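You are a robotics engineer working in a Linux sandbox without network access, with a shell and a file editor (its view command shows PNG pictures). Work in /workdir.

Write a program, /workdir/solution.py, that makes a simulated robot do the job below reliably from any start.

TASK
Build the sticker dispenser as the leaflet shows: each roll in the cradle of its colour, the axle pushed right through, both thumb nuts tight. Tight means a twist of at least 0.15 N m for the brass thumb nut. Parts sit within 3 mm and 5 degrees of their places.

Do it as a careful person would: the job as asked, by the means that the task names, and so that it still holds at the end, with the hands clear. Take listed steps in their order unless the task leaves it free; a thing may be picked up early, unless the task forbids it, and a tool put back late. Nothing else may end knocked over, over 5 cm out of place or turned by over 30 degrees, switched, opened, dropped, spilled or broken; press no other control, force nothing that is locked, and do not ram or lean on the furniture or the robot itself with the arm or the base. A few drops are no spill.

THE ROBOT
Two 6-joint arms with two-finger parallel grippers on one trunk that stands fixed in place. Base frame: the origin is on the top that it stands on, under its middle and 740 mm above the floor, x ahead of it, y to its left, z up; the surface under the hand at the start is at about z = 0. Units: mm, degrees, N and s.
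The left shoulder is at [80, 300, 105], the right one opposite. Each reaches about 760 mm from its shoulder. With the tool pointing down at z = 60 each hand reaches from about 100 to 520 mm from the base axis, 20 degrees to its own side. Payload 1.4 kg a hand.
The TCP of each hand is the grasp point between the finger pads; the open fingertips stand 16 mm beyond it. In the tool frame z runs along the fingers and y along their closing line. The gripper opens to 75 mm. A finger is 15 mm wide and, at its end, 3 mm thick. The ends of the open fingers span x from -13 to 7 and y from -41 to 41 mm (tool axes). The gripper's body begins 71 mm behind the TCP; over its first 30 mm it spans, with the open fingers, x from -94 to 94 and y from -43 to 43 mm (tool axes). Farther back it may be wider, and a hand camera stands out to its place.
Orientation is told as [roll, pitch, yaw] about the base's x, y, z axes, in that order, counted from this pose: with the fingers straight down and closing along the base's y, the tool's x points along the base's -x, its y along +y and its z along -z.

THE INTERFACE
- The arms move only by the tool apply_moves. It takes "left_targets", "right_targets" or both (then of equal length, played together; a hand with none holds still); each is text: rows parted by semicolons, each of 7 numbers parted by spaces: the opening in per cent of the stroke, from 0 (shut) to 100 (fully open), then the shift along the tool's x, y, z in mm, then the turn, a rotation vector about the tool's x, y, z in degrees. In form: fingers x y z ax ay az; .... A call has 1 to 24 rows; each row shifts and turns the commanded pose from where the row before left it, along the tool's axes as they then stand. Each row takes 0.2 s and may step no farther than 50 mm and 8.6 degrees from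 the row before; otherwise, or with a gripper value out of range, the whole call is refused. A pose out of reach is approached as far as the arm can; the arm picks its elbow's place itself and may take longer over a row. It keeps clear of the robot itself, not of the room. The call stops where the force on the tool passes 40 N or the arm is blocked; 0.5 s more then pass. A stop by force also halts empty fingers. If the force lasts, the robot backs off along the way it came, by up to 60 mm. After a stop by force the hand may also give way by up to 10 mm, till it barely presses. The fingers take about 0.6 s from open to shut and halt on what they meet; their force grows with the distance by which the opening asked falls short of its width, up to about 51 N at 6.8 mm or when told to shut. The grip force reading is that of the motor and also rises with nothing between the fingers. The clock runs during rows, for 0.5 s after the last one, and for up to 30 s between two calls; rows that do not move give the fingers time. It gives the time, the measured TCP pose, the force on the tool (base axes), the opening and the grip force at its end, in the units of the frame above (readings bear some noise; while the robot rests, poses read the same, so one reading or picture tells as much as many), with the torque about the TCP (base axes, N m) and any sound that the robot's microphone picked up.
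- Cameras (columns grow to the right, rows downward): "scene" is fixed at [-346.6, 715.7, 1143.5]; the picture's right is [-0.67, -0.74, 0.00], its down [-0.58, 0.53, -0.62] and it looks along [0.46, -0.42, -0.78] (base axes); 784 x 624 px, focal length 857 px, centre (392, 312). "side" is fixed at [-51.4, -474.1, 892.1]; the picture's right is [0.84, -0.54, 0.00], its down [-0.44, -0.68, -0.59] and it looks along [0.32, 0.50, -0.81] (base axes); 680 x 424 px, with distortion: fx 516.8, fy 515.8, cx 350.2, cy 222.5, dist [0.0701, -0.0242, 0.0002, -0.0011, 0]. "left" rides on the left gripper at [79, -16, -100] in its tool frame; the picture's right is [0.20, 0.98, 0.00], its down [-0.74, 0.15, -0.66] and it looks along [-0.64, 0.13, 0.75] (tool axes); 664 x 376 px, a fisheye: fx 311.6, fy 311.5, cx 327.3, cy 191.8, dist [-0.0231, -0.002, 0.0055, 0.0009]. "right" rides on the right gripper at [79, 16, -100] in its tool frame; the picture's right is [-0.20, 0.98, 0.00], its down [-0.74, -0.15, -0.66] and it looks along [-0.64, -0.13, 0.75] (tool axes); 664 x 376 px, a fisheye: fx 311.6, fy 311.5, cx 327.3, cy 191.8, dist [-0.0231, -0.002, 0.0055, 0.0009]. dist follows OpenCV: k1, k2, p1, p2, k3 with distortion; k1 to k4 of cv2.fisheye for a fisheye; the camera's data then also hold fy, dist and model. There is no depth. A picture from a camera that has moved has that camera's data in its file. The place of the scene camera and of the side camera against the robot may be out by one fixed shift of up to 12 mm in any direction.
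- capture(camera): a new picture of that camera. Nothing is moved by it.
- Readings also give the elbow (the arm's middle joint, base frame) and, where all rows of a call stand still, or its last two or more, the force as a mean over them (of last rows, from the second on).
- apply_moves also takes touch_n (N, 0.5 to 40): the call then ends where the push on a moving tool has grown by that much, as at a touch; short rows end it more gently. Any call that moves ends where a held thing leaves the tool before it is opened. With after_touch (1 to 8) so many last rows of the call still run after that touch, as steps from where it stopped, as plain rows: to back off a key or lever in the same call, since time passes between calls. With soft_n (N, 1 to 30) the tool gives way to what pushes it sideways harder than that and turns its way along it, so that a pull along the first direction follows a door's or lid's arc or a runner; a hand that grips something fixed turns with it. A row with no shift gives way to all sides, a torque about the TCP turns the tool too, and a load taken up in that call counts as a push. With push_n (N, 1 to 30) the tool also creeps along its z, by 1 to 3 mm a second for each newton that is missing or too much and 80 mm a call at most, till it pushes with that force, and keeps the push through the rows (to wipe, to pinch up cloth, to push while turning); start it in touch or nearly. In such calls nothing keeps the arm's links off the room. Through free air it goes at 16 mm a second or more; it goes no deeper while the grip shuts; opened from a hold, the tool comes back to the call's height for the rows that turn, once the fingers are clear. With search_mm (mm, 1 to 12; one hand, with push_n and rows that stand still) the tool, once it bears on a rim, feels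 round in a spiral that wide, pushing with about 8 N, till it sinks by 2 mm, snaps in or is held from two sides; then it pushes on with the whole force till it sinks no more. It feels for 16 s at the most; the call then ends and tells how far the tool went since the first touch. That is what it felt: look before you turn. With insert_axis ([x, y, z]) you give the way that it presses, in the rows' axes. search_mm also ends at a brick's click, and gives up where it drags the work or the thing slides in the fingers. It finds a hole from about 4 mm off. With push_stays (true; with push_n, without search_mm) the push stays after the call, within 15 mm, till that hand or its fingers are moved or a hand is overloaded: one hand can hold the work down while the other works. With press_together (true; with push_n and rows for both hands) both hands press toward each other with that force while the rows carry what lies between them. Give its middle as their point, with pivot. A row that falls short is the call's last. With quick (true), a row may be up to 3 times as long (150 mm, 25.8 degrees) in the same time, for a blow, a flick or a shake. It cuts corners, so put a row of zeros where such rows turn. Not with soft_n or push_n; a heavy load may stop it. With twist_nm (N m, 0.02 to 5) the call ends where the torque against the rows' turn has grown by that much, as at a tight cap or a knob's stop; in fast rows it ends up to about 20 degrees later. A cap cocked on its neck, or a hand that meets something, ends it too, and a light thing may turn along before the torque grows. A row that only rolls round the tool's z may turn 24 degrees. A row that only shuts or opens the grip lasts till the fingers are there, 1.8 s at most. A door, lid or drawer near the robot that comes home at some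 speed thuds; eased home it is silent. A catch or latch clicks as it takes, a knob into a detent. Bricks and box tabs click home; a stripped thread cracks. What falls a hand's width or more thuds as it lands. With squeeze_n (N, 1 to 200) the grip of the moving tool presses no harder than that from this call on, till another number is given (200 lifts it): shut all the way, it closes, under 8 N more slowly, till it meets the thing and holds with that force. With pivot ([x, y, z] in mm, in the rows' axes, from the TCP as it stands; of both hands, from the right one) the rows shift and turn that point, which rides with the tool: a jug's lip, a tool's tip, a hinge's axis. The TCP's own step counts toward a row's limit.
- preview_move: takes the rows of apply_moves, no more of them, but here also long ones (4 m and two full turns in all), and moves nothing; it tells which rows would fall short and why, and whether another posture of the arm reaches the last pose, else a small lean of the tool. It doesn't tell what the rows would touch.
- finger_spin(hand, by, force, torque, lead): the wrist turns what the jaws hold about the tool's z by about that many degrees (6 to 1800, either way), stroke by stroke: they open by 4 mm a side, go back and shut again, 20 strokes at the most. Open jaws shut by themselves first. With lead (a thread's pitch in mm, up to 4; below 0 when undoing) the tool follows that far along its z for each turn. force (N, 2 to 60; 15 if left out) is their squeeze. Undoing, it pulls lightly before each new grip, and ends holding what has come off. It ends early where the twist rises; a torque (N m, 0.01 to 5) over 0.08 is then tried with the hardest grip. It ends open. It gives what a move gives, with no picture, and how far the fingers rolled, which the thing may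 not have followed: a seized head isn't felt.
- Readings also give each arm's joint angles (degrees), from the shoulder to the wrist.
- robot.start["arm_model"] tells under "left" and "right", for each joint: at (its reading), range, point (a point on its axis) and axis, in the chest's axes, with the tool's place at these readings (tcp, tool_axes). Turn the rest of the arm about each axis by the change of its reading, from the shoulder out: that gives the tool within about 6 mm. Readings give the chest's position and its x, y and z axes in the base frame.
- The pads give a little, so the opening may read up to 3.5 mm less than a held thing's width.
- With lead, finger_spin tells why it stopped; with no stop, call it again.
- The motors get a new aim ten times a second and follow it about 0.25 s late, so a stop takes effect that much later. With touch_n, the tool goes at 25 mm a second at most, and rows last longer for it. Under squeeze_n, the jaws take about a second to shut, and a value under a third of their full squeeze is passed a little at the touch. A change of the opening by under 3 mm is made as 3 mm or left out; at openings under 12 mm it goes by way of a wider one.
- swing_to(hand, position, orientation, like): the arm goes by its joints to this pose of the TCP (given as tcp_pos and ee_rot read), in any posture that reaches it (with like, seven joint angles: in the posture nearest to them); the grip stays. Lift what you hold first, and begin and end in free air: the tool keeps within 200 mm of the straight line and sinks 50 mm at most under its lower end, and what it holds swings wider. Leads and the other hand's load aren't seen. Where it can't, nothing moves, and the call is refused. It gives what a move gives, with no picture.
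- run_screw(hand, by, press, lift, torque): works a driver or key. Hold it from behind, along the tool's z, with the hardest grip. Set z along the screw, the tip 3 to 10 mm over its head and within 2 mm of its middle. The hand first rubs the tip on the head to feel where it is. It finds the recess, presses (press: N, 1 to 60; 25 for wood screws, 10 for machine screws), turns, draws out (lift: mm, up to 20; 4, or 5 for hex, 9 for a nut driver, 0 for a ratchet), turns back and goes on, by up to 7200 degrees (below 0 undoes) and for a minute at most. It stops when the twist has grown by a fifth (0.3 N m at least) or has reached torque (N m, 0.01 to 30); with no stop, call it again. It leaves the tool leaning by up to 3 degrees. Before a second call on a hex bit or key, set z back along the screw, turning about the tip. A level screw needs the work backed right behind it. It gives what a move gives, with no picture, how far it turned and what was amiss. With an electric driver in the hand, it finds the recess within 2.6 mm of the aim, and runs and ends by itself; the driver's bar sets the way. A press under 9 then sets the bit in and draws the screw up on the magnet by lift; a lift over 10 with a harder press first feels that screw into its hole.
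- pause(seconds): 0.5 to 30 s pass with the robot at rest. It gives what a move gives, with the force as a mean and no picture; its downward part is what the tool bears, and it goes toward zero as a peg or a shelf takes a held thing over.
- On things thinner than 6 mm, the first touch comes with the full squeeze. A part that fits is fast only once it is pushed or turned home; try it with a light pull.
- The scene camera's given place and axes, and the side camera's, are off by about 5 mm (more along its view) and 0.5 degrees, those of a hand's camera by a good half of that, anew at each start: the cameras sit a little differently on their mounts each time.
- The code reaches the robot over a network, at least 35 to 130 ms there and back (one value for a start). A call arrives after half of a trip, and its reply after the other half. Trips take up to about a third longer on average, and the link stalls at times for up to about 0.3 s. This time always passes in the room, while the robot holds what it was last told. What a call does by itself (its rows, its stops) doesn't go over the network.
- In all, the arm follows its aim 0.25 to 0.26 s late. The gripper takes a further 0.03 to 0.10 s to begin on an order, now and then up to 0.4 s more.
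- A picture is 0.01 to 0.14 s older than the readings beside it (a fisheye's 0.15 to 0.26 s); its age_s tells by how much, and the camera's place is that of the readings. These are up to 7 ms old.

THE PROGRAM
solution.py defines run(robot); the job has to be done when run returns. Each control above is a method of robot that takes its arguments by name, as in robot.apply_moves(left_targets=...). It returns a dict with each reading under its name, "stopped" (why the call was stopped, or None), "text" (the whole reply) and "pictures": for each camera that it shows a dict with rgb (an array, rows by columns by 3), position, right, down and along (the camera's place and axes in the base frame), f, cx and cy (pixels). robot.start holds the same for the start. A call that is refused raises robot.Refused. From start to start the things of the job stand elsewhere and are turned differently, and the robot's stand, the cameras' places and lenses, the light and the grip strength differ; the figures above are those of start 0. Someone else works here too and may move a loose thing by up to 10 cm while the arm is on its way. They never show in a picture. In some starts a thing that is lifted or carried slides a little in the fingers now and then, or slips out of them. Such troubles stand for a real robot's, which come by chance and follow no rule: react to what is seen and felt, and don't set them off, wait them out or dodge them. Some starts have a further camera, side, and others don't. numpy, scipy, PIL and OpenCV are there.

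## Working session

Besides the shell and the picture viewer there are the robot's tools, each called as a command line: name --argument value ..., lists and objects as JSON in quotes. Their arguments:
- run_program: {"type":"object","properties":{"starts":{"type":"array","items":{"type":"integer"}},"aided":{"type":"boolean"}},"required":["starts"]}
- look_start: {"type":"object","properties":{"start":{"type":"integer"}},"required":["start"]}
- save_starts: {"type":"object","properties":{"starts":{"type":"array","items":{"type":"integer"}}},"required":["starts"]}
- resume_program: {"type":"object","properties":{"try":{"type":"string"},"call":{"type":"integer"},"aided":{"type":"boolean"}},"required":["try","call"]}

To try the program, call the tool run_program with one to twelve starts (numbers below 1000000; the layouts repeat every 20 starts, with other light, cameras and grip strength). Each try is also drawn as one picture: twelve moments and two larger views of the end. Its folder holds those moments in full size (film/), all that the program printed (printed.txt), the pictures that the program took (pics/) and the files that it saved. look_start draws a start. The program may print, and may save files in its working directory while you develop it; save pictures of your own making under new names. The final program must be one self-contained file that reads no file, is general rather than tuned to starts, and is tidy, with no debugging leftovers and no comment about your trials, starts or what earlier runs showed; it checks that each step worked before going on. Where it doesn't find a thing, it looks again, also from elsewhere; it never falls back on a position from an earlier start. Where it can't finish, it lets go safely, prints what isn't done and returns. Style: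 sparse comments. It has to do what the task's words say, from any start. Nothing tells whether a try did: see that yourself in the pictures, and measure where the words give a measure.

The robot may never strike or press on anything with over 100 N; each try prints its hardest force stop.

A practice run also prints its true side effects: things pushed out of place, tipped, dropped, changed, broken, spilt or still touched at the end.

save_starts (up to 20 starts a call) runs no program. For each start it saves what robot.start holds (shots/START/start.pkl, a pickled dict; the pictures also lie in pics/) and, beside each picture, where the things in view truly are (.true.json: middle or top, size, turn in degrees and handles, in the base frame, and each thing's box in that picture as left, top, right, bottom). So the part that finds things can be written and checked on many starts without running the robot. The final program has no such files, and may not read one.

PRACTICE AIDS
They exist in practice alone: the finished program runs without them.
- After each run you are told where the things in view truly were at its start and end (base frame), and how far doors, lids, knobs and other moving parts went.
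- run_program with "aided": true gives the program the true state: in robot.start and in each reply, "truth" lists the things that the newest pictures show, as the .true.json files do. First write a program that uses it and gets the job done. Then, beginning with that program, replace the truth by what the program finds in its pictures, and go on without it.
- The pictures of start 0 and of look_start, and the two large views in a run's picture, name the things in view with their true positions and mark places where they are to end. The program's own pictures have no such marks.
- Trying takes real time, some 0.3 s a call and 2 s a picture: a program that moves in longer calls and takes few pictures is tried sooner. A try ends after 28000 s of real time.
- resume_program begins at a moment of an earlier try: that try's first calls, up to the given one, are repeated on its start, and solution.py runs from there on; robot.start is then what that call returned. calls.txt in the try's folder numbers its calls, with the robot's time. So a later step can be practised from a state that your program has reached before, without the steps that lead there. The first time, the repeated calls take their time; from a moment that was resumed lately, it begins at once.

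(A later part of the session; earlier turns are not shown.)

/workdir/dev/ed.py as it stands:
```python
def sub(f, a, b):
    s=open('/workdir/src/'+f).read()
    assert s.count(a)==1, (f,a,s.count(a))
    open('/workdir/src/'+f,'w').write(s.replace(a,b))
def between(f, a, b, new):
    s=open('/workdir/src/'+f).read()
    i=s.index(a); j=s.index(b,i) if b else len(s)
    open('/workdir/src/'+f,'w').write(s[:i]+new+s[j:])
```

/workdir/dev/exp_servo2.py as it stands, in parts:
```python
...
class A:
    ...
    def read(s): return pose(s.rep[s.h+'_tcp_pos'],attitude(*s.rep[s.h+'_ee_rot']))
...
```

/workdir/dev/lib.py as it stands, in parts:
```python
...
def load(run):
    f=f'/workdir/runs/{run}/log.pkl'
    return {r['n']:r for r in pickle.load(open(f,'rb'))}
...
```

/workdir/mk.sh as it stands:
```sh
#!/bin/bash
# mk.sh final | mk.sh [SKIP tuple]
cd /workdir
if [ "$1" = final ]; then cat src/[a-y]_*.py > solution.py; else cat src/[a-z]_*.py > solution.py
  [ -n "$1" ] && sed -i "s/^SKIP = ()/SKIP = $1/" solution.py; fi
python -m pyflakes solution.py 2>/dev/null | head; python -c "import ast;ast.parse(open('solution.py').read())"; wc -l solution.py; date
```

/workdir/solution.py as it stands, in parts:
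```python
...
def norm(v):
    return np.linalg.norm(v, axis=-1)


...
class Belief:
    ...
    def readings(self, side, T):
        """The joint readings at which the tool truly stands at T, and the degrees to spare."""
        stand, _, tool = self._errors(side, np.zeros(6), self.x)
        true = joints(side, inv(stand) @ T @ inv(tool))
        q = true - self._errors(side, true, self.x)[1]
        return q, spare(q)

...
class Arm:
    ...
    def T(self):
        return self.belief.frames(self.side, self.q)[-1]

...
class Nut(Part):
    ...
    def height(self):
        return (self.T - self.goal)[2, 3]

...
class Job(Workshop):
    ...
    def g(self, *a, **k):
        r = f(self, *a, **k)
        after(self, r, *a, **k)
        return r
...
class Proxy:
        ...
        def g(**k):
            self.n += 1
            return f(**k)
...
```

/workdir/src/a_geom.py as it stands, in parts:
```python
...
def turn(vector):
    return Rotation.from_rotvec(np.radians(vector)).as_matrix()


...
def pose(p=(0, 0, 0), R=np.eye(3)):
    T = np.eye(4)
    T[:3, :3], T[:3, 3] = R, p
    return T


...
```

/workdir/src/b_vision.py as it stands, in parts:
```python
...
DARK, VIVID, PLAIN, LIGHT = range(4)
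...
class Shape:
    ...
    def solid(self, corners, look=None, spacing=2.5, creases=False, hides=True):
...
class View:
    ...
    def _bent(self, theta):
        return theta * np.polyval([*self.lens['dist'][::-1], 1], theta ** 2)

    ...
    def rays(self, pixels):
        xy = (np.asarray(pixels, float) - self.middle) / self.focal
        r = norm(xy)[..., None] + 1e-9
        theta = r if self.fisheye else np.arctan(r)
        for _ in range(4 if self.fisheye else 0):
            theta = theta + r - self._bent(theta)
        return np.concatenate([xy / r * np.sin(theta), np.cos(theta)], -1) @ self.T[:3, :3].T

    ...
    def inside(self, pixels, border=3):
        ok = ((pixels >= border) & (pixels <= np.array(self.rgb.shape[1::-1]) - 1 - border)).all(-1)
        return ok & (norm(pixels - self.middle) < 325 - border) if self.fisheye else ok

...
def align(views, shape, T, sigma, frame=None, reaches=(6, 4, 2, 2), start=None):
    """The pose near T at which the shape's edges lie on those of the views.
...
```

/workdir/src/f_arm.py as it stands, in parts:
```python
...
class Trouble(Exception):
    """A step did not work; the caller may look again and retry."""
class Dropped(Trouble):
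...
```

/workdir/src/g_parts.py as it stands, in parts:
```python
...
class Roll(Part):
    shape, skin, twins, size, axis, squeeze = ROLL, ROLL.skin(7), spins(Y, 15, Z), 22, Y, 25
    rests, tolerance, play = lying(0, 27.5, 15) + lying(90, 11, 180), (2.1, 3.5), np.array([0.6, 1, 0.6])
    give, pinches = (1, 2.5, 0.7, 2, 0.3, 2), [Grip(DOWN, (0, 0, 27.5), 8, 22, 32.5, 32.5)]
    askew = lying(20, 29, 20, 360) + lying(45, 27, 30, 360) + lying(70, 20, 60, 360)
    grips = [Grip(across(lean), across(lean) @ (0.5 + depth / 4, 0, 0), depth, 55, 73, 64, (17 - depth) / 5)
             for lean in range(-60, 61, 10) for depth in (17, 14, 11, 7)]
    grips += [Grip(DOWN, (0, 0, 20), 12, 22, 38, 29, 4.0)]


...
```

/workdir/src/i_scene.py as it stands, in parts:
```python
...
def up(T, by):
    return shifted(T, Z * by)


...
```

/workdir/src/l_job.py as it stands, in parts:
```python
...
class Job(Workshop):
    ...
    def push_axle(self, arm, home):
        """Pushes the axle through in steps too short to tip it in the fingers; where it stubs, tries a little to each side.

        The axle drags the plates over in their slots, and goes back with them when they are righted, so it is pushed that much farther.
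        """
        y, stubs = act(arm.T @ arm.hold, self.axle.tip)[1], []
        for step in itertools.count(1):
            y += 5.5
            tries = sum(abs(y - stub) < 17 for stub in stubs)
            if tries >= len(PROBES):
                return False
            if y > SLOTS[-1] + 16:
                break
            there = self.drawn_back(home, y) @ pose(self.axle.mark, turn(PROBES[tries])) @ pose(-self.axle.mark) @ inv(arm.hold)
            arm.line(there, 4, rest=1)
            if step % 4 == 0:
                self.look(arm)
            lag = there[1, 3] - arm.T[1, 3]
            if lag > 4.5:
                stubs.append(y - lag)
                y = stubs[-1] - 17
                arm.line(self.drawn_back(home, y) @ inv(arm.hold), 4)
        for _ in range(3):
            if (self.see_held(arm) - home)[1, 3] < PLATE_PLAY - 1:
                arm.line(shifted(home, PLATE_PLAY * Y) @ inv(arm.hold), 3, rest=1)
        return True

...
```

```bash
cd /workdir; sed -i 's/lying(90, 11, 180), (2.1, 3.5), np.array/lying(90, 11, 180), (1.85, 3.5), np.array/' src/g_parts.py; grep -n "1.85" src/g_parts.py; sed -n 40,200p src/a_geom.py; cat src/c_kin.py src/e_belief.py src/j_plan.py
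```

```text
79:    rests, tolerance, play = lying(0, 27.5, 15) + lying(90, 11, 180), (1.85, 3.5), np.array([0.6, 1, 0.6])


def nudge(step):
    return pose(step[:3], turn(step[3:]))


def gap(A, B):
    """Shift and turn that lead from pose A to pose B, in the outer frame."""
    return np.r_[B[:3, 3] - A[:3, 3], turn_of(B[:3, :3] @ A[:3, :3].T)]


def moved(T, step):
    return pose(T[:3, 3] + step[:3], turn(step[3:]) @ T[:3, :3])


def norm(v):
    return np.linalg.norm(v, axis=-1)


def unit(v):
    return v / (norm(v)[..., None] + 1e-12)


def angle(a, b):
    return np.degrees(np.arccos(np.clip(unit(np.asarray(a)) @ unit(np.asarray(b)), -1, 1)))


def poses_of(points, rotations):
    points, rotations = np.asarray(points, float), np.asarray(rotations, float)
    T = np.tile(np.eye(4), np.broadcast_shapes(points.shape[:-1], rotations.shape[:-2]) + (1, 1))
    T[..., :3, :3], T[..., :3, 3] = rotations, points
    return T


def box(xs, ys, zs):
    return np.array(list(itertools.product(xs, ys, zs)), float)


def prism(outline_xz, ys):
    return np.array([(x, y, z) for y in ys for x, z in outline_xz], float)


def ring(centre, axis, radius, n=32):
    a = np.arange(n) * 2 * np.pi / n
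    u = unit(np.cross(axis, Z if abs(axis[2]) < 0.9 else X))
    return np.asarray(centre) + radius * (np.outer(np.cos(a), u) + np.outer(np.sin(a), np.cross(axis, u)))


def lathe(centre, axis, profile, n=32):
    return np.vstack([ring(np.asarray(centre) + h * axis, axis, r, n) for h, r in profile])


# ---------------------------------------------------------------- the arms' kinematics

DOWN = np.diag([-1.0, 1.0, -1.0])
FOOT = {'left': np.array([60.0, 300.0, 105.0]), 'right': np.array([60.0, -300.0, 105.0])}
LINKS = np.array([(0, 0, 0), (20, 0, 0), (0, 0, 264), (-60, 0, 245), (0, 0, 74), (0, 0, 0)], float)
AXES = np.array([Z, Y, Y, Y, -X, -Z])
TIP = np.array([44.0, 0.0, 166.3])
LOWEST = np.array([-148, -88, 29, -88, -88, -118])
HIGHEST = np.array([148, 118, 175, 88, 88, 118])
HAND_BALLS = np.array([(-38, 0, -59, 86), (79, 20, -118, 37), (79, -20, -118, 37), (-7, 31, -11, 39), (-7, -31, -11, 39)], float)


def attitude(roll, pitch, yaw):
    return Rotation.from_euler('xyz', [roll, pitch, yaw], degrees=True).as_matrix() @ DOWN


def chain(side, q):
    """The frames of the six joints and of the tool."""
    frames, T = [], pose(FOOT[side])
    for link, R in zip(LINKS, turn(AXES * np.asarray(q)[:, None])):
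        T = T @ pose(link, R)
        frames.append(T)
    return np.array(frames + [T @ pose(TIP)])


def joints(side, T):
    """Joint angles for one or many tool poses."""
    R = T[..., :3, :3]
    w = T[..., :3, 3] - R @ TIP - FOOT[side]
    swing = np.arctan2(w[..., 1], w[..., 0])
    c, s = np.cos(swing)[..., None], np.sin(swing)[..., None]
    out, across, up = c * R[..., 0, :] + s * R[..., 1, :], c * R[..., 1, :] - s * R[..., 0, :], R[..., 2, :]
    pitch = np.arctan2(out[..., 2], -up[..., 2])
    r, h = np.hypot(w[..., 0], w[..., 1]) - LINKS[1, 0] - LINKS[4, 2] * np.sin(pitch), w[..., 2] + LINKS[4, 2] * np.cos(pitch)
    upper, fore, span = norm(LINKS[2]), norm(LINKS[3]), np.hypot(r, h)
    shoulder = np.arctan2(r, h) - np.arccos(np.clip((upper ** 2 + span ** 2 - fore ** 2) / (2 * upper * span), -1, 1))
    elbow = np.arctan2(r - upper * np.sin(shoulder), h - upper * np.cos(shoulder)) - shoulder - np.arctan2(*LINKS[3, ::2])
    hinge = -np.cos(pitch)[..., None] * out - np.sin(pitch)[..., None] * up
    return np.degrees(np.stack([swing, shoulder, elbow, np.pi - pitch - shoulder - elbow,
                                np.arcsin(np.clip(across[..., 2], -1, 1)), np.arctan2(hinge[..., 1], hinge[..., 0])], -1))


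def spare(q):
    return np.minimum(q - LOWEST, HIGHEST - q).min(-1)


def off_segment(points, a, b):
    along = np.clip((points - a) @ (b - a) / ((b - a) @ (b - a)), 0, 1)
    return norm(points - a - along[..., None] * (b - a))


def own_room(side, q):
    """How far the hand stays from where the robot refuses to go for fear of meeting itself."""
    frames = chain(side, q)
    balls = act(frames[-1], HAND_BALLS[:, :3])
    from_feet = balls - np.array(list(FOOT.values()))[:, None] * (1, 1, 0)
    rooms = np.vstack([off_segment(balls, *frames[1:3, :3, 3]) - 27, off_segment(from_feet, 0 * Z, 91 * Z) - 34,
                       norm(np.maximum(abs(from_feet + 15 * X) - (30, 96, 48), 0))])
    return (rooms - HAND_BALLS[:, 3]).min()


def body(side, q):
    """Balls, as centre and radius, that stand for the hand and the links when the robot keeps its arms apart."""
    frames = chain(side, q)
    links = np.vstack([np.linspace(*frames[k:k + 2, :3, 3], n) for k, n in ((1, 7), (2, 7), (3, 3))])
    return np.vstack([np.c_[act(frames[-1], HAND_BALLS[:, :3]), HAND_BALLS[:, 3]], np.c_[links, np.full(len(links), 38)]])


# ---------------------------------------------------------------- where the hands truly are

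class Belief:
    """A Kalman filter that turns joint readings into true tool poses in the kit's frame.

    Its state is the kit's shift and turn and, for each arm, joint offsets, sag under load,
    the seat of the foot, the seat of the tool and the play left in each joint.
    """
    OFFSET, SAG, SEAT, TOOL, PLAY = slice(0, 6), slice(6, 10), slice(10, 16), slice(16, 22), slice(22, 28)
    SPREAD = np.array([1.5, 1.5, 2, 2.5, 2.5, 2.5, 0.1, 0.2, 0.4, 0.4, 5, 5, 3, 0.6, 0.6, 0.3,
                       1.2, 1.2, 1.5, 0.25, 0.25, 0.1, 0.17, 0.07, 0.07, 0.1, 0.14, 0.1])
    PICTURE_NOISE = np.diag(np.array([0.2, 0.2, 0.3, 0.06, 0.06, 0.06]) ** 2)

    def __init__(self):
        self.kit = pose((305, 55, 0))
        self.index = {'left': 3 + np.arange(28), 'right': 31 + np.arange(28)}
        self.x = np.zeros(59)
        self.P = np.diag(np.r_[25, 25, 3, self.SPREAD, self.SPREAD] ** 2)

    @staticmethod
    def loads(q):
        """Rough gravity torques on the four middle joints (N m)."""
        a = np.radians(q)
        upper, fore, hand = a[..., 1], a[..., 1] + a[..., 2] - 0.24, a[..., 1:4].sum(-1)
        x, y = 0.5 * np.cos(a[..., 5]), -0.5 * np.sin(a[..., 5])
        y, z = y * np.cos(a[..., 4]) + 0.55 * np.sin(a[..., 4]), 1 + 0.55 * np.cos(a[..., 4]) - y * np.sin(a[..., 4])
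        wrist = x * np.cos(hand) + z * np.sin(hand)
        elbow = wrist + 4.7 * (np.sin(fore) - 1)
        return np.stack([elbow + 7.8 * np.sin(upper), elbow, wrist, y * np.cos(hand)], -1)

    def base(self, x=None):
        """The robot's base frame, seen from the kit."""
        x = self.x if x is None else x
        return inv(self.kit @ pose((x[0], x[1], 0), turn(Z * x[2])))

    def _errors(self, side, q, x):
        own = x[self.index[side]]
        bend = np.zeros(np.shape(q)) + own[self.OFFSET] + own[self.PLAY]
        bend[..., 1:5] += own[self.SAG] * self.loads(q)
        return self.base(x) @ pose(FOOT[side]) @ nudge(own[self.SEAT]) @ pose(-FOOT[side]), bend, nudge(own[self.TOOL])

    def frames(self, side, q, x=None):
        stand, bend, tool = self._errors(side, q, self.x if x is None else x)
        frames = stand @ chain(side, q + bend)
        frames[-1] = frames[-1] @ tool
        return frames

    def readings(self, side, T):
        """The joint readings at which the tool truly stands at T, and the degrees to spare."""
        stand, _, tool = self._errors(side, np.zeros(6), self.x)
        true = joints(side, inv(stand) @ T @ inv(tool))
        q = true - self._errors(side, true, self.x)[1]
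        return q, spare(q)

    def drift(self, side, travel):
        play = self.index[side][self.PLAY]
        kept = np.exp(-travel / np.array([0.5, 4, 4, 4, 3, 3]))
        self.x[play] *= kept
        self.P[play] *= kept[:, None]
        self.P[:, play] *= kept
        self.P[play, play] += self.SPREAD[self.PLAY] ** 2 * (1 - kept ** 2)

    def loosen(self, side, share):
        self.P[self.index[side], self.index[side]] += share * self.SPREAD ** 2

    def unsettle(self, step):
        self.P[:3, :3] += np.diag(step[[0, 1, 5]] ** 2 + (0.5, 0.5, 0.05))

    def doubt(self, side, q):
        """How the tool's pose, in its own axes, hangs on the state, and its covariance."""
        back = inv(self.frames(side, q)[-1])
        C = np.zeros((6, len(self.x)))
        for k in (0, 1, 2, *self.index[side]):
            x = self.x.copy()
            x[k] += 0.01
            C[:, k] = gap(np.eye(4), back @ self.frames(side, q, x)[-1]) / 0.01
        return C, C @ self.P @ C.T + self.PICTURE_NOISE

    def learn(self, side, q, T, spread):
        C, before = self.doubt(side, q)
        gain = self.P @ C.T @ np.linalg.inv(before)
        start = self.x
        for _ in range(2):
            error = gap(np.eye(4), inv(self.frames(side, q)[-1]) @ T)
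            self.x = start + gain @ (error + C @ (self.x - start))
        self.P = self.P - gain @ (before - spread) @ gain.T


# ---------------------------------------------------------------- choosing hand and grip

def stretch(q):
    """The cost of a nearly straight elbow, at which the arm sags and misses most."""
    return (np.maximum(0, 60 - q[..., 2]) / 12) ** 2


class Reach:
    """How well an arm can take or leave a part at one place, for each of the part's grips."""

    def __init__(self, scene, arm, part, T, taking, obstacles, passing=lambda tools: [up(tools, 25)], extra=lambda arm, tools: 0, grips=None):
        self.scene, self.arm, self.grips, self.taking, self.obstacles = scene, arm, grips or part.grips, taking, obstacles
        self.places = T @ part.twins
        tools = self.places[:, None] @ np.array([grip.T for grip in self.grips])
        self.qs, spares = scene.belief.readings(arm.side, np.array([tools, back(tools, 42), *passing(tools)]))
        spares = spares.min(0)
        lean = np.degrees(np.arccos(np.clip(-tools[..., 2, 2], -1, 1)))
        self.costs = (lean / 30) ** 2 + (np.maximum(0, 11 - spares) / 7) ** 2 + 0.2 * (self.qs[0, ..., 5] / 118) ** 2
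        self.costs += stretch(self.qs[0]) * (0.4 if taking else 1) + extra(arm, tools)
        self.costs += sum(1.5 * np.exp(-(abs(self.qs[0] - q).max(-1) / 14) ** 2) for q in arm.shunned)
        self.costs[(spares < 1.5) | (lean > 80)] = np.inf
        self.known = {}

    def best(self, g):
        """The cost of grip g, with the part's pose that goes with it."""
        if g not in self.known:
            grip, best, least = self.grips[g], (np.inf, None), -1.5 * self.taking
            for k in np.argsort(self.costs[:, g])[:16]:
                if self.costs[k, g] >= best[0]:
                    break
                room = self.scene.clearance(self.arm, self.qs[0, k, g], self.obstacles, grip.width) if grip.width > 50 else FAR
                for q in [self.qs[0, k, g], self.qs[:2, k, g].mean(0), *self.qs[1:, k, g]]:
                    if room > least:
                        room = min(room, self.scene.clearance(self.arm, q, self.obstacles, grip.wide if self.taking else grip.loose))
                cost = self.costs[k, g] + (max(0, 5 - room) / 3) ** 2 + 4 * (room < 0)
                cost += max(0, 8 - own_room(self.arm.side, self.qs[0, k, g])) / 6
                if room > least and cost < best[0] and self.arm.allowed(self.qs[0, k, g]):
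                    best = cost, self.places[k]
            self.known[g] = best
        return self.known[g]


class Move:
    def __init__(self, cost=np.inf, arm=None, grip=None, start=None, end=None):
        self.cost, self.arm, self.grip, self.start, self.end, self.final = cost, arm, grip, start, end, True


def least_costs(take, leave):
    return take.costs.min(0) + leave.costs.min(0) + [grip.cost for grip in take.grips]


def link(take, leave, below=np.inf):
    """The cheapest move by one grip from one place to the other."""
    best, least = Move(), least_costs(take, leave)
    for g in np.argsort(least):
        if least[g] >= min(best.cost, below):
            break
        if take.best(g)[0] < np.inf:
            cost = take.best(g)[0] + leave.best(g)[0] + take.grips[g].cost
            if cost < best.cost:
                best = Move(cost, take.arm, take.grips[g], take.best(g)[1], leave.best(g)[1])
    return best


def plan(scene, part, goal, stations, detour=3.0, **ending):
    """The first move toward the goal, directly or by way of a station where the part is gripped anew."""
    obstacles = scene.obstacles(without=part)
    takes = [Reach(scene, arm, part, part.T, True, obstacles) for arm in scene.arms]
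    ends = [Reach(scene, arm, part, goal, False, obstacles, **ending) for arm in scene.arms]
    move = min((link(take, end) for take, end in zip(takes, ends)), key=lambda m: m.cost)
    cost, relays = move.cost, []
    for station in stations if cost > detour + 0.5 else ():
        leaves = [Reach(scene, arm, part, station, False, obstacles) for arm in scene.arms]
        for (take, leave), (again, end) in itertools.product(zip(takes, leaves), zip(leaves, ends)):
            again = copy.copy(again)
            again.taking, again.known = True, {}
            relays.append((least_costs(take, leave).min() + least_costs(again, end).min() + detour, take, leave, again, end))
    for least, take, leave, again, end in sorted(relays, key=lambda r: r[0])[:40]:
        if least < cost - 0.2:
            first = link(take, leave, cost - detour)
            both = first.cost + detour + (link(again, end, cost - detour - first.cost).cost if first.arm else 0)
            if both < cost:
                move, cost, first.final = first, both, False
    if move.arm is None and relays:
        move = min((link(take, leave) for _, take, leave, _, _ in relays[::2]), key=lambda m: m.cost)
        move.final = False
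    if move.arm is None:
        raise Trouble(f'no hand can bring the {part.name} to its place')
    return move
```

```bash
cd /workdir; cat src/b_vision.py
```

```text
# ---------------------------------------------------------------- seeing

DARK, VIVID, PLAIN, LIGHT = range(4)
TINTS = {'purple': (277, 16, 0.28), 'yellow': (47, 6, 0.55), 'green': (126, 18, 0.3), 'blue': (219, 10, 0.45),
         'red': (2, 7, 0.55), 'orange': (25, 5.5, 0.62), 'brass': (41, 6, 0.66)}


class Shape:
    """Convex solids and hole rims in one frame, with sample points along their edges."""

    def __init__(self):
        self.solids = []
        self.faces = []
        self.corners = np.zeros((0, 3))
        self.rows = []
        self.painted = np.zeros((0, 6))

    def solid(self, corners, look=None, spacing=2.5, creases=False, hides=True):
        hull = ConvexHull(corners)
        normals = hull.equations[:, :3]
        if hides:
            planes = hull.equations[np.unique(hull.equations.round(4), axis=0, return_index=True)[1]]
            middle = (corners.min(0) + corners.max(0)) / 2
            self.solids.append((planes, middle, norm(corners - middle).max()))
            self.faces.append(corners[hull.simplices])
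        for face, others in enumerate(hull.neighbors if look is not None else ()):
            for k, other in enumerate(others):
                bend = normals[face] @ normals[other]
                if other > face and bend < 0.9995:
                    i, j = np.delete(hull.simplices[face], k)
                    self._edge(corners, i, j, normals[face], normals[other], look, spacing, creases and bend < 0.8)
        self.corners = np.vstack([self.corners, corners])
        return self

    def rim(self, corners, facing, look):
        for i in range(len(corners)):
            inward = 0.02 * unit(corners.mean(0) - corners[i])
            self._edge(corners, i, (i + 1) % len(corners), facing + inward, inward - facing, look, 99, None)
        self.corners = np.vstack([self.corners, corners])
        return self

    def paint(self, points, normals):
        self.painted = np.vstack([self.painted, np.hstack([points, unit(normals + 0 * points)])])
        return self

    def _edge(self, corners, i, j, n1, n2, look, spacing, crease):
        count = max(1, round(norm(corners[i] - corners[j]) / spacing))
        first = len(self.corners)
        for t in (np.arange(count) + 0.5) / count:
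            self.rows.append((first + i, first + j, t, look, 2 if crease is None else crease, *n1, *n2))

    def done(self):
        rows = np.array(self.rows, float).reshape(-1, 11)
        a, b = self.corners[rows[:, 0].astype(int)], self.corners[rows[:, 1].astype(int)]
        self.points, self.tangents = a + rows[:, 2:3] * (b - a), unit(b - a)
        self.look, self.mode = rows[:, 3].astype(int), rows[:, 4].astype(int)
        self.n1, self.n2 = rows[:, 5:8], rows[:, 8:]
        return self

    def beside(self, other, T):
        """The edges of this shape together with those of another at T."""
        both = Shape()
        both.points = np.vstack([self.points, act(T, other.points)])
        both.tangents, both.n1, both.n2 = (np.vstack([getattr(self, k), getattr(other, k) @ T[:3, :3].T]) for k in ('tangents', 'n1', 'n2'))
        both.look, both.mode = np.r_[self.look, other.look], None if self.mode is None else np.r_[self.mode, other.mode]
        return both

    def skin(self, *spacings):
        """Points spread over the solids' surfaces."""
        found = []
        for faces, spacing in zip(self.faces, itertools.cycle(spacings)):
            points = [faces.reshape(-1, 3)]
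            for a, b, c in faces:
                n = int(max(norm(a - b), norm(b - c), norm(c - a)) / spacing * 1.5) + 1
                u, v = np.nonzero(np.add.outer(np.arange(n + 1), np.arange(n + 1)) <= n)
                points.append(a + np.outer(u / n, b - a) + np.outer(v / n, c - a))
            points = np.vstack(points)
            found.append(points[np.unique(np.floor(points / spacing), axis=0, return_index=True)[1]])
        return np.vstack(found)

    def hides(self, eye, points, margin=0.0):
        """Which points cannot be seen from the eye, with every solid grown by the margin."""
        rays = points - eye
        lengths = norm(rays)
        hidden = np.zeros(len(points), bool)
        for planes, middle, radius in self.solids if len(points) else ():
            along = np.clip(rays @ (middle - eye) / lengths ** 2, 0, 1)
            near = np.flatnonzero(~hidden & (norm(eye + along[:, None] * rays - middle) < radius + 2 * abs(margin)))
            if len(near):
                slope = rays[near] @ planes[:, :3].T + 1e-9
                t = -(planes[:, :3] @ eye + planes[:, 3] - margin) / slope
                enter = np.where(slope < 0, t, 0).max(1)
                hidden[near] = enter < np.minimum(np.where(slope > 0, t, 1).min(1), 1)
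        return hidden


class View:
    """A picture with its lens, its camera's pose T and the solids that stand in its way."""

    def __init__(self, picture):
        self.lens = {k: v for k, v in picture.items() if k != 'rgb'}
        axes = np.array([picture['right'], picture['down'], picture['along']], float).T
        self.T = pose(picture['position'], Rotation.from_matrix(axes).as_matrix())
        self.rgb = cv2.GaussianBlur(picture['rgb'].astype(np.float32), (0, 0), 0.7)
        self.focal = np.array([picture['f'], picture.get('fy', picture['f'])])
        self.middle = np.array([picture['cx'], picture['cy']]) - 0.5
        self.fisheye = picture.get('model') == 'fisheye'
        self.blockers = []
        self.balance = np.ones(3)
        self.tints, self.gradients, self.open = {}, {}, {}

    def slopes(self, blur):
        """The gradients of brightness and of vividness."""
        if blur not in self.gradients:
            soft = cv2.GaussianBlur(self.rgb, (0, 0), blur)
            soft = np.dstack([soft.mean(2), np.ptp(soft, axis=2)])
            self.gradients[blur] = np.dstack([*np.gradient(soft, axis=(1, 0))]).astype(np.float32) * 2.5 * blur
        return self.gradients[blur]

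    def tint(self, colour):
        """How much each pixel looks like the colour, from 0 to 1."""
        if colour not in self.tints:
            rgb = (self.rgb * self.balance).astype(np.float32)
            hue, sat, value = cv2.split(cv2.cvtColor(rgb, cv2.COLOR_RGB2HSV))
            if colour == 'steel':
                warmth = (rgb[..., 0] - rgb[..., 2]) / (rgb.mean(2) + 1)
                marks = (0.13 - warmth) / 0.03, (0.3 - sat) / 0.06, (value - 80) / 30
            else:
                middle, spread, least = TINTS[colour]
                marks = 2 - abs((hue - middle + 180) % 360 - 180) / spread, (sat - least) / 0.12, (value - 15) / 15
            self.tints[colour] = np.clip(marks, 0, 1).prod(0).astype(np.float32)
        return self.tints[colour]

    def _bent(self, theta):
        return theta * np.polyval([*self.lens['dist'][::-1], 1], theta ** 2)

    def pixels(self, points):
        p = act(inv(self.T), points)
        if self.fisheye:
            r = np.hypot(p[..., :1], p[..., 1:2]) + 1e-9
            xy = p[..., :2] / r * self._bent(np.minimum(np.arctan2(r, p[..., 2:]), 1.5))
        else:
            xy = np.clip(p[..., :2] / np.maximum(p[..., 2:], 1), -1.2, 1.2)
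            if 'dist' in self.lens:
                r2 = (xy ** 2).sum(-1, keepdims=True)
                xy = xy * (1 + self.lens['dist'][0] * r2 + self.lens['dist'][1] * r2 ** 2)
        return xy * self.focal + self.middle

    def rays(self, pixels):
        xy = (np.asarray(pixels, float) - self.middle) / self.focal
        r = norm(xy)[..., None] + 1e-9
        theta = r if self.fisheye else np.arctan(r)
        for _ in range(4 if self.fisheye else 0):
            theta = theta + r - self._bent(theta)
        return np.concatenate([xy / r * np.sin(theta), np.cos(theta)], -1) @ self.T[:3, :3].T

    def on_level(self, pixels, z):
        rays = self.rays(pixels)
        return self.T[:3, 3] + rays * (z - self.T[2, 3]) / np.minimum(rays[..., 2:], -1e-3)

    def inside(self, pixels, border=3):
        ok = ((pixels >= border) & (pixels <= np.array(self.rgb.shape[1::-1]) - 1 - border)).all(-1)
        return ok & (norm(pixels - self.middle) < 325 - border) if self.fisheye else ok

    def shows(self, points, skip=None):
        ok = self.inside(self.pixels(points))
        for shape, T, margin in self.blockers:
            if shape is not skip:
                back = inv(T)
                ok[ok] = ~shape.hides(act(back, self.T[:3, 3]), act(back, points[ok]), margin)
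        return ok

    def colours(self, pixels, image=None):
        flat = pixels.reshape(-1, 2).astype(np.float32)
        padded = np.vstack([flat, np.zeros((-len(flat) % 512 or 512, 2), np.float32)]).reshape(-1, 512, 2)
        image = self.rgb if image is None else image
        found = cv2.remap(image, padded, None, cv2.INTER_LINEAR, borderMode=cv2.BORDER_REPLICATE)
        return found.reshape(padded.size // 2, -1)[:len(flat)].reshape(pixels.shape[:-1] + image.shape[2:])

    def outline(self, shape, T):
        """Indices of the shape's edge points that should show, and their kind of contrast."""
        if shape.mode is None:
            return np.arange(len(shape.points)), shape.look
        eye = act(inv(T), self.T[:3, 3])
        sight = unit(eye - shape.points)
        f1, f2 = (sight * shape.n1).sum(1), (sight * shape.n2).sum(1)
        contour = np.where(shape.mode == 2, f1 > 0.2, f1 * f2 < 0)
        index = np.flatnonzero(contour | ((shape.mode == 1) & (f1 > 0.1) & (f2 > 0.1)))
        index = index[self.shows(act(T, shape.points[index]), shape)]
        index = index[~shape.hides(eye, shape.points[index] + 0.3 * sight[index], -0.15)]
        return index, np.where(contour[index], shape.look[index], PLAIN)

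    def sketch(self, things):
        """The edges that these shapes show where they stand, as one shape that shows the same edges wherever it is put."""
        found, sketch = [(shape, T, *self.outline(shape, T)) for shape, T in things], Shape()
        sketch.points = np.vstack([act(T, shape.points[index]) for shape, T, index, _ in found])
        sketch.tangents, sketch.n1, sketch.n2 = (np.vstack([getattr(shape, k)[index] @ T[:3, :3].T for shape, T, index, _ in found])
                                                 for k in ('tangents', 'n1', 'n2'))
        sketch.look, sketch.mode = np.concatenate([look for *_, look in found]), None
        return sketch

    def extent(self, sketch):
        """About how many pixels long the sketch's edges are."""
        return 4 * len(np.unique(self.pixels(sketch.points) // 4, axis=0))

    def edge_frames(self, shape, T, index):
        """Pixels of edge points and the picture's directions that point outward there."""
        points, tangents = act(T, shape.points[index]), shape.tangents[index] @ T[:3, :3].T
        across = unit(np.cross(tangents, points - self.T[:3, 3]))
        across *= np.sign((across * ((shape.n1 + shape.n2)[index] @ T[:3, :3].T)).sum(1) + 1e-9)[:, None]
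        uv = self.pixels(points)
        normals = unit(self.pixels(points + 0.2 * tangents) - uv) @ [[0, 1], [-1, 0]]
        return uv, normals * np.sign(((self.pixels(points + 0.2 * across) - uv) * normals).sum(1) + 1e-12)[:, None]

    def contrast(self, uv, normals, look, reach):
        """How much like the expected edge the picture is, at whole pixels across each edge point."""
        across = np.arange(-reach - 1, reach + 2)[None, :, None, None] * normals[:, None, None]
        along = np.array([-1.5, 0, 1.5])[None, None, :, None] * (normals @ [[0, 1], [-1, 0]])[:, None, None]
        rgb = self.colours(uv[:, None, None] + across + along).mean(2)
        rise = rgb[:, 2:] - rgb[:, :-2]
        vivid = np.ptp(rgb, axis=2)
        kinds = [rise.mean(2), vivid[:, :-2] - vivid[:, 2:], norm(rise) / 1.7, -rise.mean(2)]
        return np.maximum(np.choose(look[:, None], kinds), 0)

    def matches(self, shape, T, index, look, reach):
        """For each edge point the picture's nearest fitting edge: pixel, direction and weight."""
        uv, normals = self.edge_frames(shape, T, index)
        c = self.contrast(uv, normals, look, reach + 1)
        before, here, after = c[:, :-2], c[:, 1:-1], c[:, 2:]
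        offsets = np.arange(-reach, reach + 1)
        merit = np.sqrt(here) * ((here >= before) & (here > after)) * np.exp(-(offsets / reach) ** 2)
        k = merit.argmax(1)
        before, here, after, merit = (a[np.arange(len(k)), k] for a in (before, here, after, merit))
        offset = offsets[k] + (after - before) / (2 * np.maximum(2 * here - before - after, 1e-3))
        weight = (merit > 0) * np.clip((here - 3) / 15, 0, 1)
        return uv + np.clip(offset, -reach - 1, reach + 1)[:, None] * normals, normals, weight


class Fit:
    """A pose with its covariance, the count of edge points that the pictures bear out, and their lead over chance."""

    def __init__(self, T, count, shown, spread):
        self.T, self.count, self.shown, self.spread = T, count, shown, spread
        self.share, self.lead = count / max(shown, 1), count - 0.45 * shown


def align(views, shape, T, sigma, frame=None, reaches=(6, 4, 2, 2), start=None):
    """The pose near T at which the shape's edges lie on those of the views.

    sigma holds the expected errors (mm, degrees) along and about the axes of the frame.
    """
    frame = T if frame is None else frame
    local = inv(frame) @ T
    sigma = np.asarray(sigma, float)
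    prior = np.linalg.inv(sigma) if sigma.ndim == 2 else np.diag(sigma ** -2)
    x = np.zeros(6) if start is None else gap(np.eye(4), inv(frame) @ start @ inv(local))
    for reach in reaches:
        now = frame @ nudge(x) @ local
        found = []
        for view in views:
            index, look = view.outline(shape, now)
            found.append((view, shape.points[index], *view.matches(shape, now, index, look, reach)))

        def misses(x):
            now = frame @ nudge(x) @ local
            return np.concatenate([((v.pixels(act(now, p)) - uv) * n).sum(1) for v, p, uv, n, _ in found])

        weight = np.concatenate([f[4] for f in found])
        miss = misses(x)
        J = np.array([(misses(x + 0.01 * e) - miss) / 0.01 for e in np.eye(6)]).T
        for scale in (0.6, 0.4, 0.3, 0.3):
            w = weight / (1 + (miss / (scale * reach)) ** 2) ** 2 / 2
            H = J.T @ (J * w[:, None]) + prior
            step = -np.linalg.solve(H, J.T @ (w * miss) + prior @ x)
            x, miss = x + step, miss + J @ step
    return Fit(frame @ nudge(x) @ local, (weight * (abs(miss) < 1)).sum(), len(miss), np.linalg.inv(H))


def placed(poses, points):
    return points @ poses[:, :3, :3].transpose(0, 2, 1) + poses[:, None, :3, 3]


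def search(views, shape, poses, blur=1.5, most=250):
    """Rates poses that lie near the first one by the edges that the views show under them."""
    total, count = np.zeros(len(poses)), 0
    for view in views:
        index, look = view.outline(shape, poses[0])
        keep = np.linspace(0, len(index) - 1, min(most, len(index))).astype(int)
        index, look = index[keep], look[keep]
        normals = view.edge_frames(shape, poses[0], index)[1]
        for first in range(0, len(poses), 2000):
            uv = view.pixels(placed(poses[first:first + 2000], shape.points[index]))
            g = view.colours(uv, view.slopes(blur))
            light, vivid = (g[..., :2] * normals[:, :1] + g[..., 2:] * normals[:, 1:]).transpose(2, 0, 1)
            c = np.maximum(np.choose(look[None], [light, -vivid, np.hypot(light, vivid) / 2, -light]), 0)
            total[first:first + 2000] += (c / (c + 20) * view.inside(uv)).sum(1)
        count += len(index)
    return total / (count + 15)


def coloured(views, shape, poses, colour):
    """Rates poses that lie near the first one by how much of the painted surface shows the colour."""
    total, count = np.zeros(len(poses)), 0
    points, normals = shape.painted[:, :3], shape.painted[:, 3:]
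    for view in views:
        facing = (unit(act(inv(poses[0]), view.T[:3, 3]) - points) * normals).sum(1)
        keep = np.flatnonzero(facing > 0.2)
        keep = keep[view.shows(act(poses[0], points[keep]), shape)]
        total += view.colours(view.pixels(placed(poses, points[keep])), view.tint(colour)) @ facing[keep]
        count += facing[keep].sum()
    return total / (count + 2)


def around(T, frame, spans, steps):
    """T and a grid of poses about it, along and about the axes of the frame."""
    axes = [np.arange(-(s // d), s // d + 1) * d if s else [0] for s, d in zip(spans, steps)]
    grid = np.array([(0,) * 6, *itertools.product(*axes)], float)
    return frame @ poses_of(grid[:, :3], turn(grid[:, 3:])) @ inv(frame) @ T
```

```bash
cd /workdir; ./mk.sh final; python - <<'E'
import ast,re,collections
s=open('solution.py').read(); t=ast.parse(s)
loads=collections.Counter()
for n in ast.walk(t):
    if isinstance(n,ast.Name) and isinstance(n.ctx,ast.Load): loads[n.id]+=1
    if isinstance(n,ast.Attribute) and isinstance(n.ctx,ast.Load): loads[n.attr]+=1
names=set()
for n in ast.walk(t):
    if isinstance(n,(ast.FunctionDef,ast.ClassDef)): names.add(n.name)
    if isinstance(n,ast.Name) and isinstance(n.ctx,ast.Store): names.add(n.id)
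    if isinstance(n,ast.Attribute) and isinstance(n.ctx,ast.Store): names.add(n.attr)
print('unused',sorted(k for k in names if not loads[k] and not k.startswith('__')))
for n in ast.walk(t):
    if isinstance(n,ast.FunctionDef):
        used={m.id for m in ast.walk(n) if isinstance(m,ast.Name)}
        for a in n.args.args:
            if a.arg not in used and a.arg!='self': print('arg',n.name,a.arg)
print(max(len(l) for l in s.split('\n')), sum(len(l)>130 for l in s.split('\n')))
E
grep -n "Dropped\|LIGHT\|\.rays(\|on_level\|fisheye\|hides=False\|detour\b" solution.py | cut -c1-150; grep -n "rays\|on_level\|LIGHT\|fisheye" dev/*.py | cut -c1-120 | head
```

```text
2176 solution.py
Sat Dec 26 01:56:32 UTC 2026
unused ['LIGHT', '_', 'on_level', 'run']
150 17
94:DARK, VIVID, PLAIN, LIGHT = range(4)
198:        self.fisheye = picture.get('model') == 'fisheye'
230:        if self.fisheye:
243:        theta = r if self.fisheye else np.arctan(r)
244:        for _ in range(4 if self.fisheye else 0):
248:    def on_level(self, pixels, z):
249:        rays = self.rays(pixels)
254:        return ok & (norm(pixels - self.middle) < 325 - border) if self.fisheye else ok
517:    board = Shape().solid(box(BOARD_X, BOARD_Y, (BOARD_TOP - 0.3, BOARD_TOP)), PLAIN, 6, hides=False)
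694:class Dropped(Trouble):
763:                raise Dropped(f'the {self.part.name} slipped out')
1548:def plan(scene, part, goal, stations, detour=3.0, **ending):
1555:    for station in stations if cost > detour + 0.5 else ():
1560:            relays.append((least_costs(take, leave).min() + least_costs(again, end).min() + detour, take, leave, again, end))
1563:            first = link(take, leave, cost - detour)
1564:            both = first.cost + detour + (link(again, end, cost - detour - first.cost).cost if first.arm else 0)
dev/lib.py:19:    return cv2.rotate(im,cv2.ROTATE_180) if rot and view.fisheye else im
```

```bash
cd /workdir; python - <<'E'
exec(open('dev/ed.py').read())
s=open('src/b_vision.py').read()
a=s.index('    def rays(self, pixels):'); b=s.index('    def inside(self, pixels')
s=s[:a]+s[b:]
open('src/b_vision.py','w').write(s)
sub('b_vision.py','DARK, VIVID, PLAIN, LIGHT = range(4)','DARK, VIVID, PLAIN = range(3)')
sub('b_vision.py',', norm(rise) / 1.7, -rise.mean(2)]',', norm(rise) / 1.7]')
sub('b_vision.py',', np.hypot(light, vivid) / 2, -light]',', np.hypot(light, vivid) / 2]')
sub('b_vision.py','''    def _bent(self, theta):
        return theta * np.polyval([*self.lens['dist'][::-1], 1], theta ** 2)

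''','')
sub('b_vision.py','''            xy = p[..., :2] / r * self._bent(np.minimum(np.arctan2(r, p[..., 2:]), 1.5))
''','''            theta = np.minimum(np.arctan2(r, p[..., 2:]), 1.5)
            xy = p[..., :2] / r * (theta * np.polyval([*self.lens['dist'][::-1], 1], theta ** 2))
''')
sub('f_arm.py','''class Dropped(Trouble):
    pass


''','')
sub('f_arm.py','raise Dropped(','raise Trouble(')
E
grep -n "Dropped\|LIGHT" src/*.py dev/*.py | head; ./mk.sh final
python - <<'E'
import glob,json,collections
c=collections.Counter()
for f in glob.glob('/workdir/shots/*/pics/*left.json')+glob.glob('/workdir/shots/*/pics/*right.json')+glob.glob('/workdir/runs/0[23]*/pics/00[0-2]_left.json'):
    j=json.load(open(f)); c[(j.get('model'),round(j.get('f',0)/10)*10,j.get('width'))]+=1
print(c)
E
awk 'length>135' solution.py | cut -c1-170; grep -n "#" solution.py | grep -v -- "-----"
```

```text
2158 solution.py
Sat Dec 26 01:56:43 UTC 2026
Counter({('fisheye', 310, None): 128})
        both.tangents, both.n1, both.n2 = (np.vstack([getattr(self, k), getattr(other, k) @ T[:3, :3].T]) for k in ('tangents', 'n1', 'n2'))
DETOURS = [(0, 0), (110, 0), (135, 0), (160, 0), (200, 0), (160, 50), (240, 0), (220, 70), (160, -50), (220, -80), (280, 100), (160, -130)]
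        free = max((align([view], kit, np.eye(4), loose, view.tool, (6, 6, 5, 5, 4, 3, 2, 2), start) for start in starts), key=lambda f: f.share)
    def __init__(self, scene, arm, part, T, taking, obstacles, passing=lambda tools: [up(tools, 25)], extra=lambda arm, tools: 0, grips=None):
        self.rolls = [Roll(f'{colour} roll', (40, -300, 40), pose((0, y, AXLE_LEVEL)), colour) for colour, y in reversed(CRADLES.items())]
        self.nuts = [Nut(f'thumb nut {k + 1}', (-110, -300, 18), pose((*stud, SHOULDER_TOP + 11.6))) for k, stud in enumerate(STUDS[::-1])]
            places += [places[0] @ pose(7.2 * Z, turn(Y * tilt)) for tilt in (-55, 55)] if part.T is not None and abs(part.T[2, 2]) < 0.8 else []
        The axle drags the plates over in their slots, and goes back with them when they are righted, so it is pushed that much farther.
        options = [(cost + norm(gap(T, arm.T)[:3]) / 300 + 3 * (arm.part.off(T, arm.part.goal)[0] < 1), T) for cost, T in options if T is not None]
        for stage, checked in ((self.plates, self.plates), (self.rolls, self.plates + self.rolls), ([self.axle], row), ([self.bar, *self.nuts], row)):
467:# Places are in the kit's frame: origin under the middle of the cradles, y along the axle, z up from the table.
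1795:TIGHT, FIRM = 0.17, 0.26  # N m beyond the wrist's own friction
2041:                'extra': lambda arm, tools: 6 * (arm.side == 'left')}  # the left hand is in a better place to watch the tip
```

```bash
cd /workdir; awk 'length>128 {print FILENAME": "$0}' src/[a-y]_*.py | sed 's/^src\///'
```

```text
b_vision.py:         both.tangents, both.n1, both.n2 = (np.vstack([getattr(self, k), getattr(other, k) @ T[:3, :3].T]) for k in ('tangents', 'n1', 'n2'))
b_vision.py:         sketch.tangents, sketch.n1, sketch.n2 = (np.vstack([getattr(shape, k)[index] @ T[:3, :3].T for shape, T, index, _ in found])
c_kin.py: HAND_BALLS = np.array([(-38, 0, -59, 86), (79, 20, -118, 37), (79, -20, -118, 37), (-7, 31, -11, 39), (-7, -31, -11, 39)], float)
d_models.py:     finger = Shape().solid(np.array(tip + middle) * [1, way, 1], DARK, 1).solid(np.array(middle + root) * [1, way, 1], DARK, 1.5)
d_models.py: HEEL = np.array([(x, y, z) for x, z in ((-50, -33), (-60, -41), (-70, -46), (-81, -50), (-92, -52.5), (-92, -64)) for y in (1, 9, 17)])
i_scene.py: LEANS = np.array([attitude(r, p, 0) @ turn(Z * y) for r in range(-45, 46, 15) for p in range(-45, 46, 15) for y in range(0, 360, 30)])
i_scene.py: DETOURS = [(0, 0), (110, 0), (135, 0), (160, 0), (200, 0), (160, 50), (240, 0), (220, 70), (160, -50), (220, -80), (280, 100), (160, -130)]
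i_scene.py:         free = max((align([view], kit, np.eye(4), loose, view.tool, (6, 6, 5, 5, 4, 3, 2, 2), start) for start in starts), key=lambda f: f.share)
j_plan.py:     def __init__(self, scene, arm, part, T, taking, obstacles, passing=lambda tools: [up(tools, 25)], extra=lambda arm, tools: 0, grips=None):
j_plan.py:                         room = min(room, self.scene.clearance(self.arm, q, self.obstacles, grip.wide if self.taking else grip.loose))
k_hands.py:         fit = max((align(views, part.shape, part.goal, give, frame, (4, 3, 2, 2), start) for start in starts), key=lambda f: f.lead)
k_hands.py:             found = [align(views, part.shape, guess, sigma, frame, (3, 2, 2)) for _, guess in sorted(guesses, key=lambda g: -g[0])[:3]]
k_hands.py:         reaches = [Reach(self, arm, part, part.goal, True, obstacles, lambda tools: [], grips=part.pinches) for arm in self.arms]
l_job.py:         self.rolls = [Roll(f'{colour} roll', (40, -300, 40), pose((0, y, AXLE_LEVEL)), colour) for colour, y in reversed(CRADLES.items())]
l_job.py:         self.nuts = [Nut(f'thumb nut {k + 1}', (-110, -300, 18), pose((*stud, SHOULDER_TOP + 11.6))) for k, stud in enumerate(STUDS[::-1])]
l_job.py:             places += [places[0] @ pose(7.2 * Z, turn(Y * tilt)) for tilt in (-55, 55)] if part.T is not None and abs(part.T[2, 2]) < 0.8 else []
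l_job.py:         The axle drags the plates over in their slots, and goes back with them when they are righted, so it is pushed that much farther.
l_job.py:         fits = [align([view], nut.shape, up(nut.goal, z), (0.4, 0.4, 2, 0.2, 0.2, 0.2), None, (4, 3, 2, 2)) for z in (nut.height(), 0)]
l_job.py:         options = [(cost + norm(gap(T, arm.T)[:3]) / 300 + 3 * (arm.part.off(T, arm.part.goal)[0] < 1), T) for cost, T in options if T is not None]
l_job.py:         for stage, checked in ((self.plates, self.plates), (self.rolls, self.plates + self.rolls), ([self.axle], row), ([self.bar, *self.nuts], row)):
```

```bash
cd /workdir; cp solution.py v/before_wrap.py; python - <<'E'
exec(open('dev/ed.py').read())
sub('b_vision.py',"""both.n2 = (np.vstack([getattr(self, k), getattr(other, k) @ T[:3, :3].T]) for k in ('tangents', 'n1', 'n2'))""",
"""both.n2 = (np.vstack([getattr(self, k), getattr(other, k) @ T[:3, :3].T])
                                           for k in ('tangents', 'n1', 'n2'))""")
sub('b_vision.py',"""sketch.n2 = (np.vstack([getattr(shape, k)[index] @ T[:3, :3].T for shape, T, index, _ in found])
                                                 for k in ('tangents', 'n1', 'n2'))""",
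"""sketch.n2 = (
            np.vstack([getattr(shape, k)[index] @ T[:3, :3].T for shape, T, index, _ in found])
            for k in ('tangents', 'n1', 'n2'))""")
sub('c_kin.py',"(79, -20, -118, 37), (-7, 31","(79, -20, -118, 37),\n                       (-7, 31")
sub('d_models.py',"DARK, 1).solid(np.array(middle + root)","DARK, 1)\n    finger.solid(np.array(middle + root)")
sub('d_models.py',"(-92, -64)) for y in (1, 9, 17)])","(-92, -64))\n                 for y in (1, 9, 17)])")
sub('i_scene.py',"turn(Z * y) for r in range(-45","turn(Z * y)\n                  for r in range(-45")
sub('i_scene.py',"(240, 0), (220, 70),","(240, 0),\n           (220, 70),")
sub('i_scene.py',"start) for start in starts), key=lambda f: f.share)\n        if guess is None","start) for start in starts),\n                   key=lambda f: f.share)\n        if guess is None")
sub('j_plan.py',"obstacles, passing=lambda tools: [up(tools, 25)], extra","obstacles,\n                 passing=lambda tools: [up(tools, 25)], extra")
sub('j_plan.py',"""            grip, best, least = self.grips[g], (np.inf, None), -1.5 * self.taking
""","""            grip, best, least = self.grips[g], (np.inf, None), -1.5 * self.taking
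            opening = grip.wide if self.taking else grip.loose
""")
sub('j_plan.py',"self.obstacles, grip.wide if self.taking else grip.loose))","self.obstacles, opening))")
sub('k_hands.py',"start) for start in starts), key=lambda f: f.lead)","start) for start in starts),\n                  key=lambda f: f.lead)")
sub('k_hands.py',"""            found = [align(views, part.shape, guess, sigma, frame, (3, 2, 2)) for _, guess in sorted(guesses, key=lambda g: -g[0])[:3]]
""","""            guesses.sort(key=lambda guess: -guess[0])
            found = [align(views, part.shape, guess, sigma, frame, (3, 2, 2)) for _, guess in guesses[:3]]
""")
sub('k_hands.py',"grips=part.pinches) for arm in self.arms]","grips=part.pinches)\n                   for arm in self.arms]")
sub('l_job.py',"colour) for colour, y in reversed","colour)\n                      for colour, y in reversed")
sub('l_job.py',"11.6))) for k, stud in","11.6)))\n                     for k, stud in")
sub('l_job.py',"""            places += [places[0] @ pose(7.2 * Z, turn(Y * tilt)) for tilt in (-55, 55)] if part.T is not None and abs(part.T[2, 2]) < 0.8 else []
""","""            if part.T is not None and abs(part.T[2, 2]) < 0.8:
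                places += [places[0] @ pose(7.2 * Z, turn(Y * tilt)) for tilt in (-55, 55)]
""")
sub('l_job.py',"""Pushes the axle through in steps too short to tip it in the fingers; where it stubs, tries a little to each side.

        The axle drags the plates over in their slots, and goes back with them when they are righted, so it is pushed that much farther.
""","""Pushes the axle through in steps too short to tip it in the fingers; where it stubs, tries a little to each side.

        It drags the plates over in their slots and goes back with them when they are righted, so it is pushed that much farther.
""")
sub('l_job.py',"None, (4, 3, 2, 2)) for z in (nut.height(), 0)]","None, (4, 3, 2, 2))\n                for z in (nut.height(), 0)]")
sub('l_job.py',"[0] < 1), T) for cost, T in options","[0] < 1), T)\n                   for cost, T in options")
sub('l_job.py',"""        for stage, checked in ((self.plates, self.plates), (self.rolls, self.plates + self.rolls), ([self.axle], row), ([self.bar, *self.nuts], row)):
""","""        for stage, checked in ((self.plates, self.plates), (self.rolls, self.plates + self.rolls),
                               ([self.axle], row), ([self.bar, *self.nuts], row)):
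""")
s=open('src/a_geom.py').read()
s='''"""Builds the sticker dispenser: plates, rolls, axle, peel bar and thumb nuts, in the leaflet's order.

The hand cameras fit edge models to the kit, which both finds the parts and corrects the arms' readings.
"""
'''+s
open('src/a_geom.py','w').write(s)
E
./mk.sh final; awk 'length>130' solution.py | wc -l; diff <(python -c "import ast;print(ast.unparse(ast.parse(open('v/before_wrap.py').read())))") <(python -c "import ast;print(ast.unparse(ast.parse(open('solution.py').read())))") | cut -c1-190; grep -n "print(\|open(" solution.py
```

```text
2181 solution.py
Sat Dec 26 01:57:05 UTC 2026
0
0a1,4
> """Builds the sticker dispenser: plates, rolls, axle, peel bar and thumb nuts, in the leaflet's order.
> 
> The hand cameras fit edge models to the kit, which both finds the parts and corrects the arms' readings.
> """
510c514,515
<     finger = Shape().solid(np.array(tip + middle) * [1, way, 1], DARK, 1).solid(np.array(middle + root) * [1, way, 1], DARK, 1.5)
---
>     finger = Shape().solid(np.array(tip + middle) * [1, way, 1], DARK, 1)
>     finger.solid(np.array(middle + root) * [1, way, 1], DARK, 1.5)
1367a1373
>             opening = grip.wide if self.taking else grip.loose
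1374c1380
<                         room = min(room, self.scene.clearance(self.arm, q, self.obstacles, grip.wide if self.taking else grip.loose))
---
>                         room = min(room, self.scene.clearance(self.arm, q, self.obstacles, opening))
1529c1535,1536
<             found = [align(views, part.shape, guess, sigma, frame, (3, 2, 2)) for _, guess in sorted(guesses, key=lambda g: -g[0])[:3]]
---
>             guesses.sort(key=lambda guess: -guess[0])
>             found = [align(views, part.shape, guess, sigma, frame, (3, 2, 2)) for _, guess in guesses[:3]]
1706c1713,1714
<             places += [places[0] @ pose(7.2 * Z, turn(Y * tilt)) for tilt in (-55, 55)] if part.T is not None and abs(part.T[2, 2]) < 0.8 else []
---
>             if part.T is not None and abs(part.T[2, 2]) < 0.8:
>                 places += [places[0] @ pose(7.2 * Z, turn(Y * tilt)) for tilt in (-55, 55)]
1756c1764
<         The axle drags the plates over in their slots, and goes back with them when they are righted, so it is pushed that much farther.
---
>         It drags the plates over in their slots and goes back with them when they are righted, so it is pushed that much farther.
2133:                print(f'Trying again: {trouble}.')
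2178:        print(f'Stopped: {trouble}.')
2181:    print('Not done: ' + ', '.join(left) + '.' if left else 'The dispenser is built.')
```

```bash
cd /workdir; ./mk.sh; rm -rf v/src_bak_034; cp -r src v/src_bak_034; export OMP_NUM_THREADS=1; timeout 300 python dev/dry.py 3 2>&1 | tail -3
```

```text
2341 solution.py
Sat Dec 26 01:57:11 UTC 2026
3 pur:r3.5 yel:l1.2 gre:r1.7 blu:r3.1 red:r1.1 ora:r1.2 axl:r5.1w19.6 W pee:l1.1 W thu:r0.1>[-112. -160.] thu:l0.1 Tl25 thu:r0.3>[ -55. -255.] thu:r0.1 Tl25 Pr0 Pl0 Pl0 Pl15 Pl15 axl:l0.3w19.6 previews 24 sim 446 cpu 11
```

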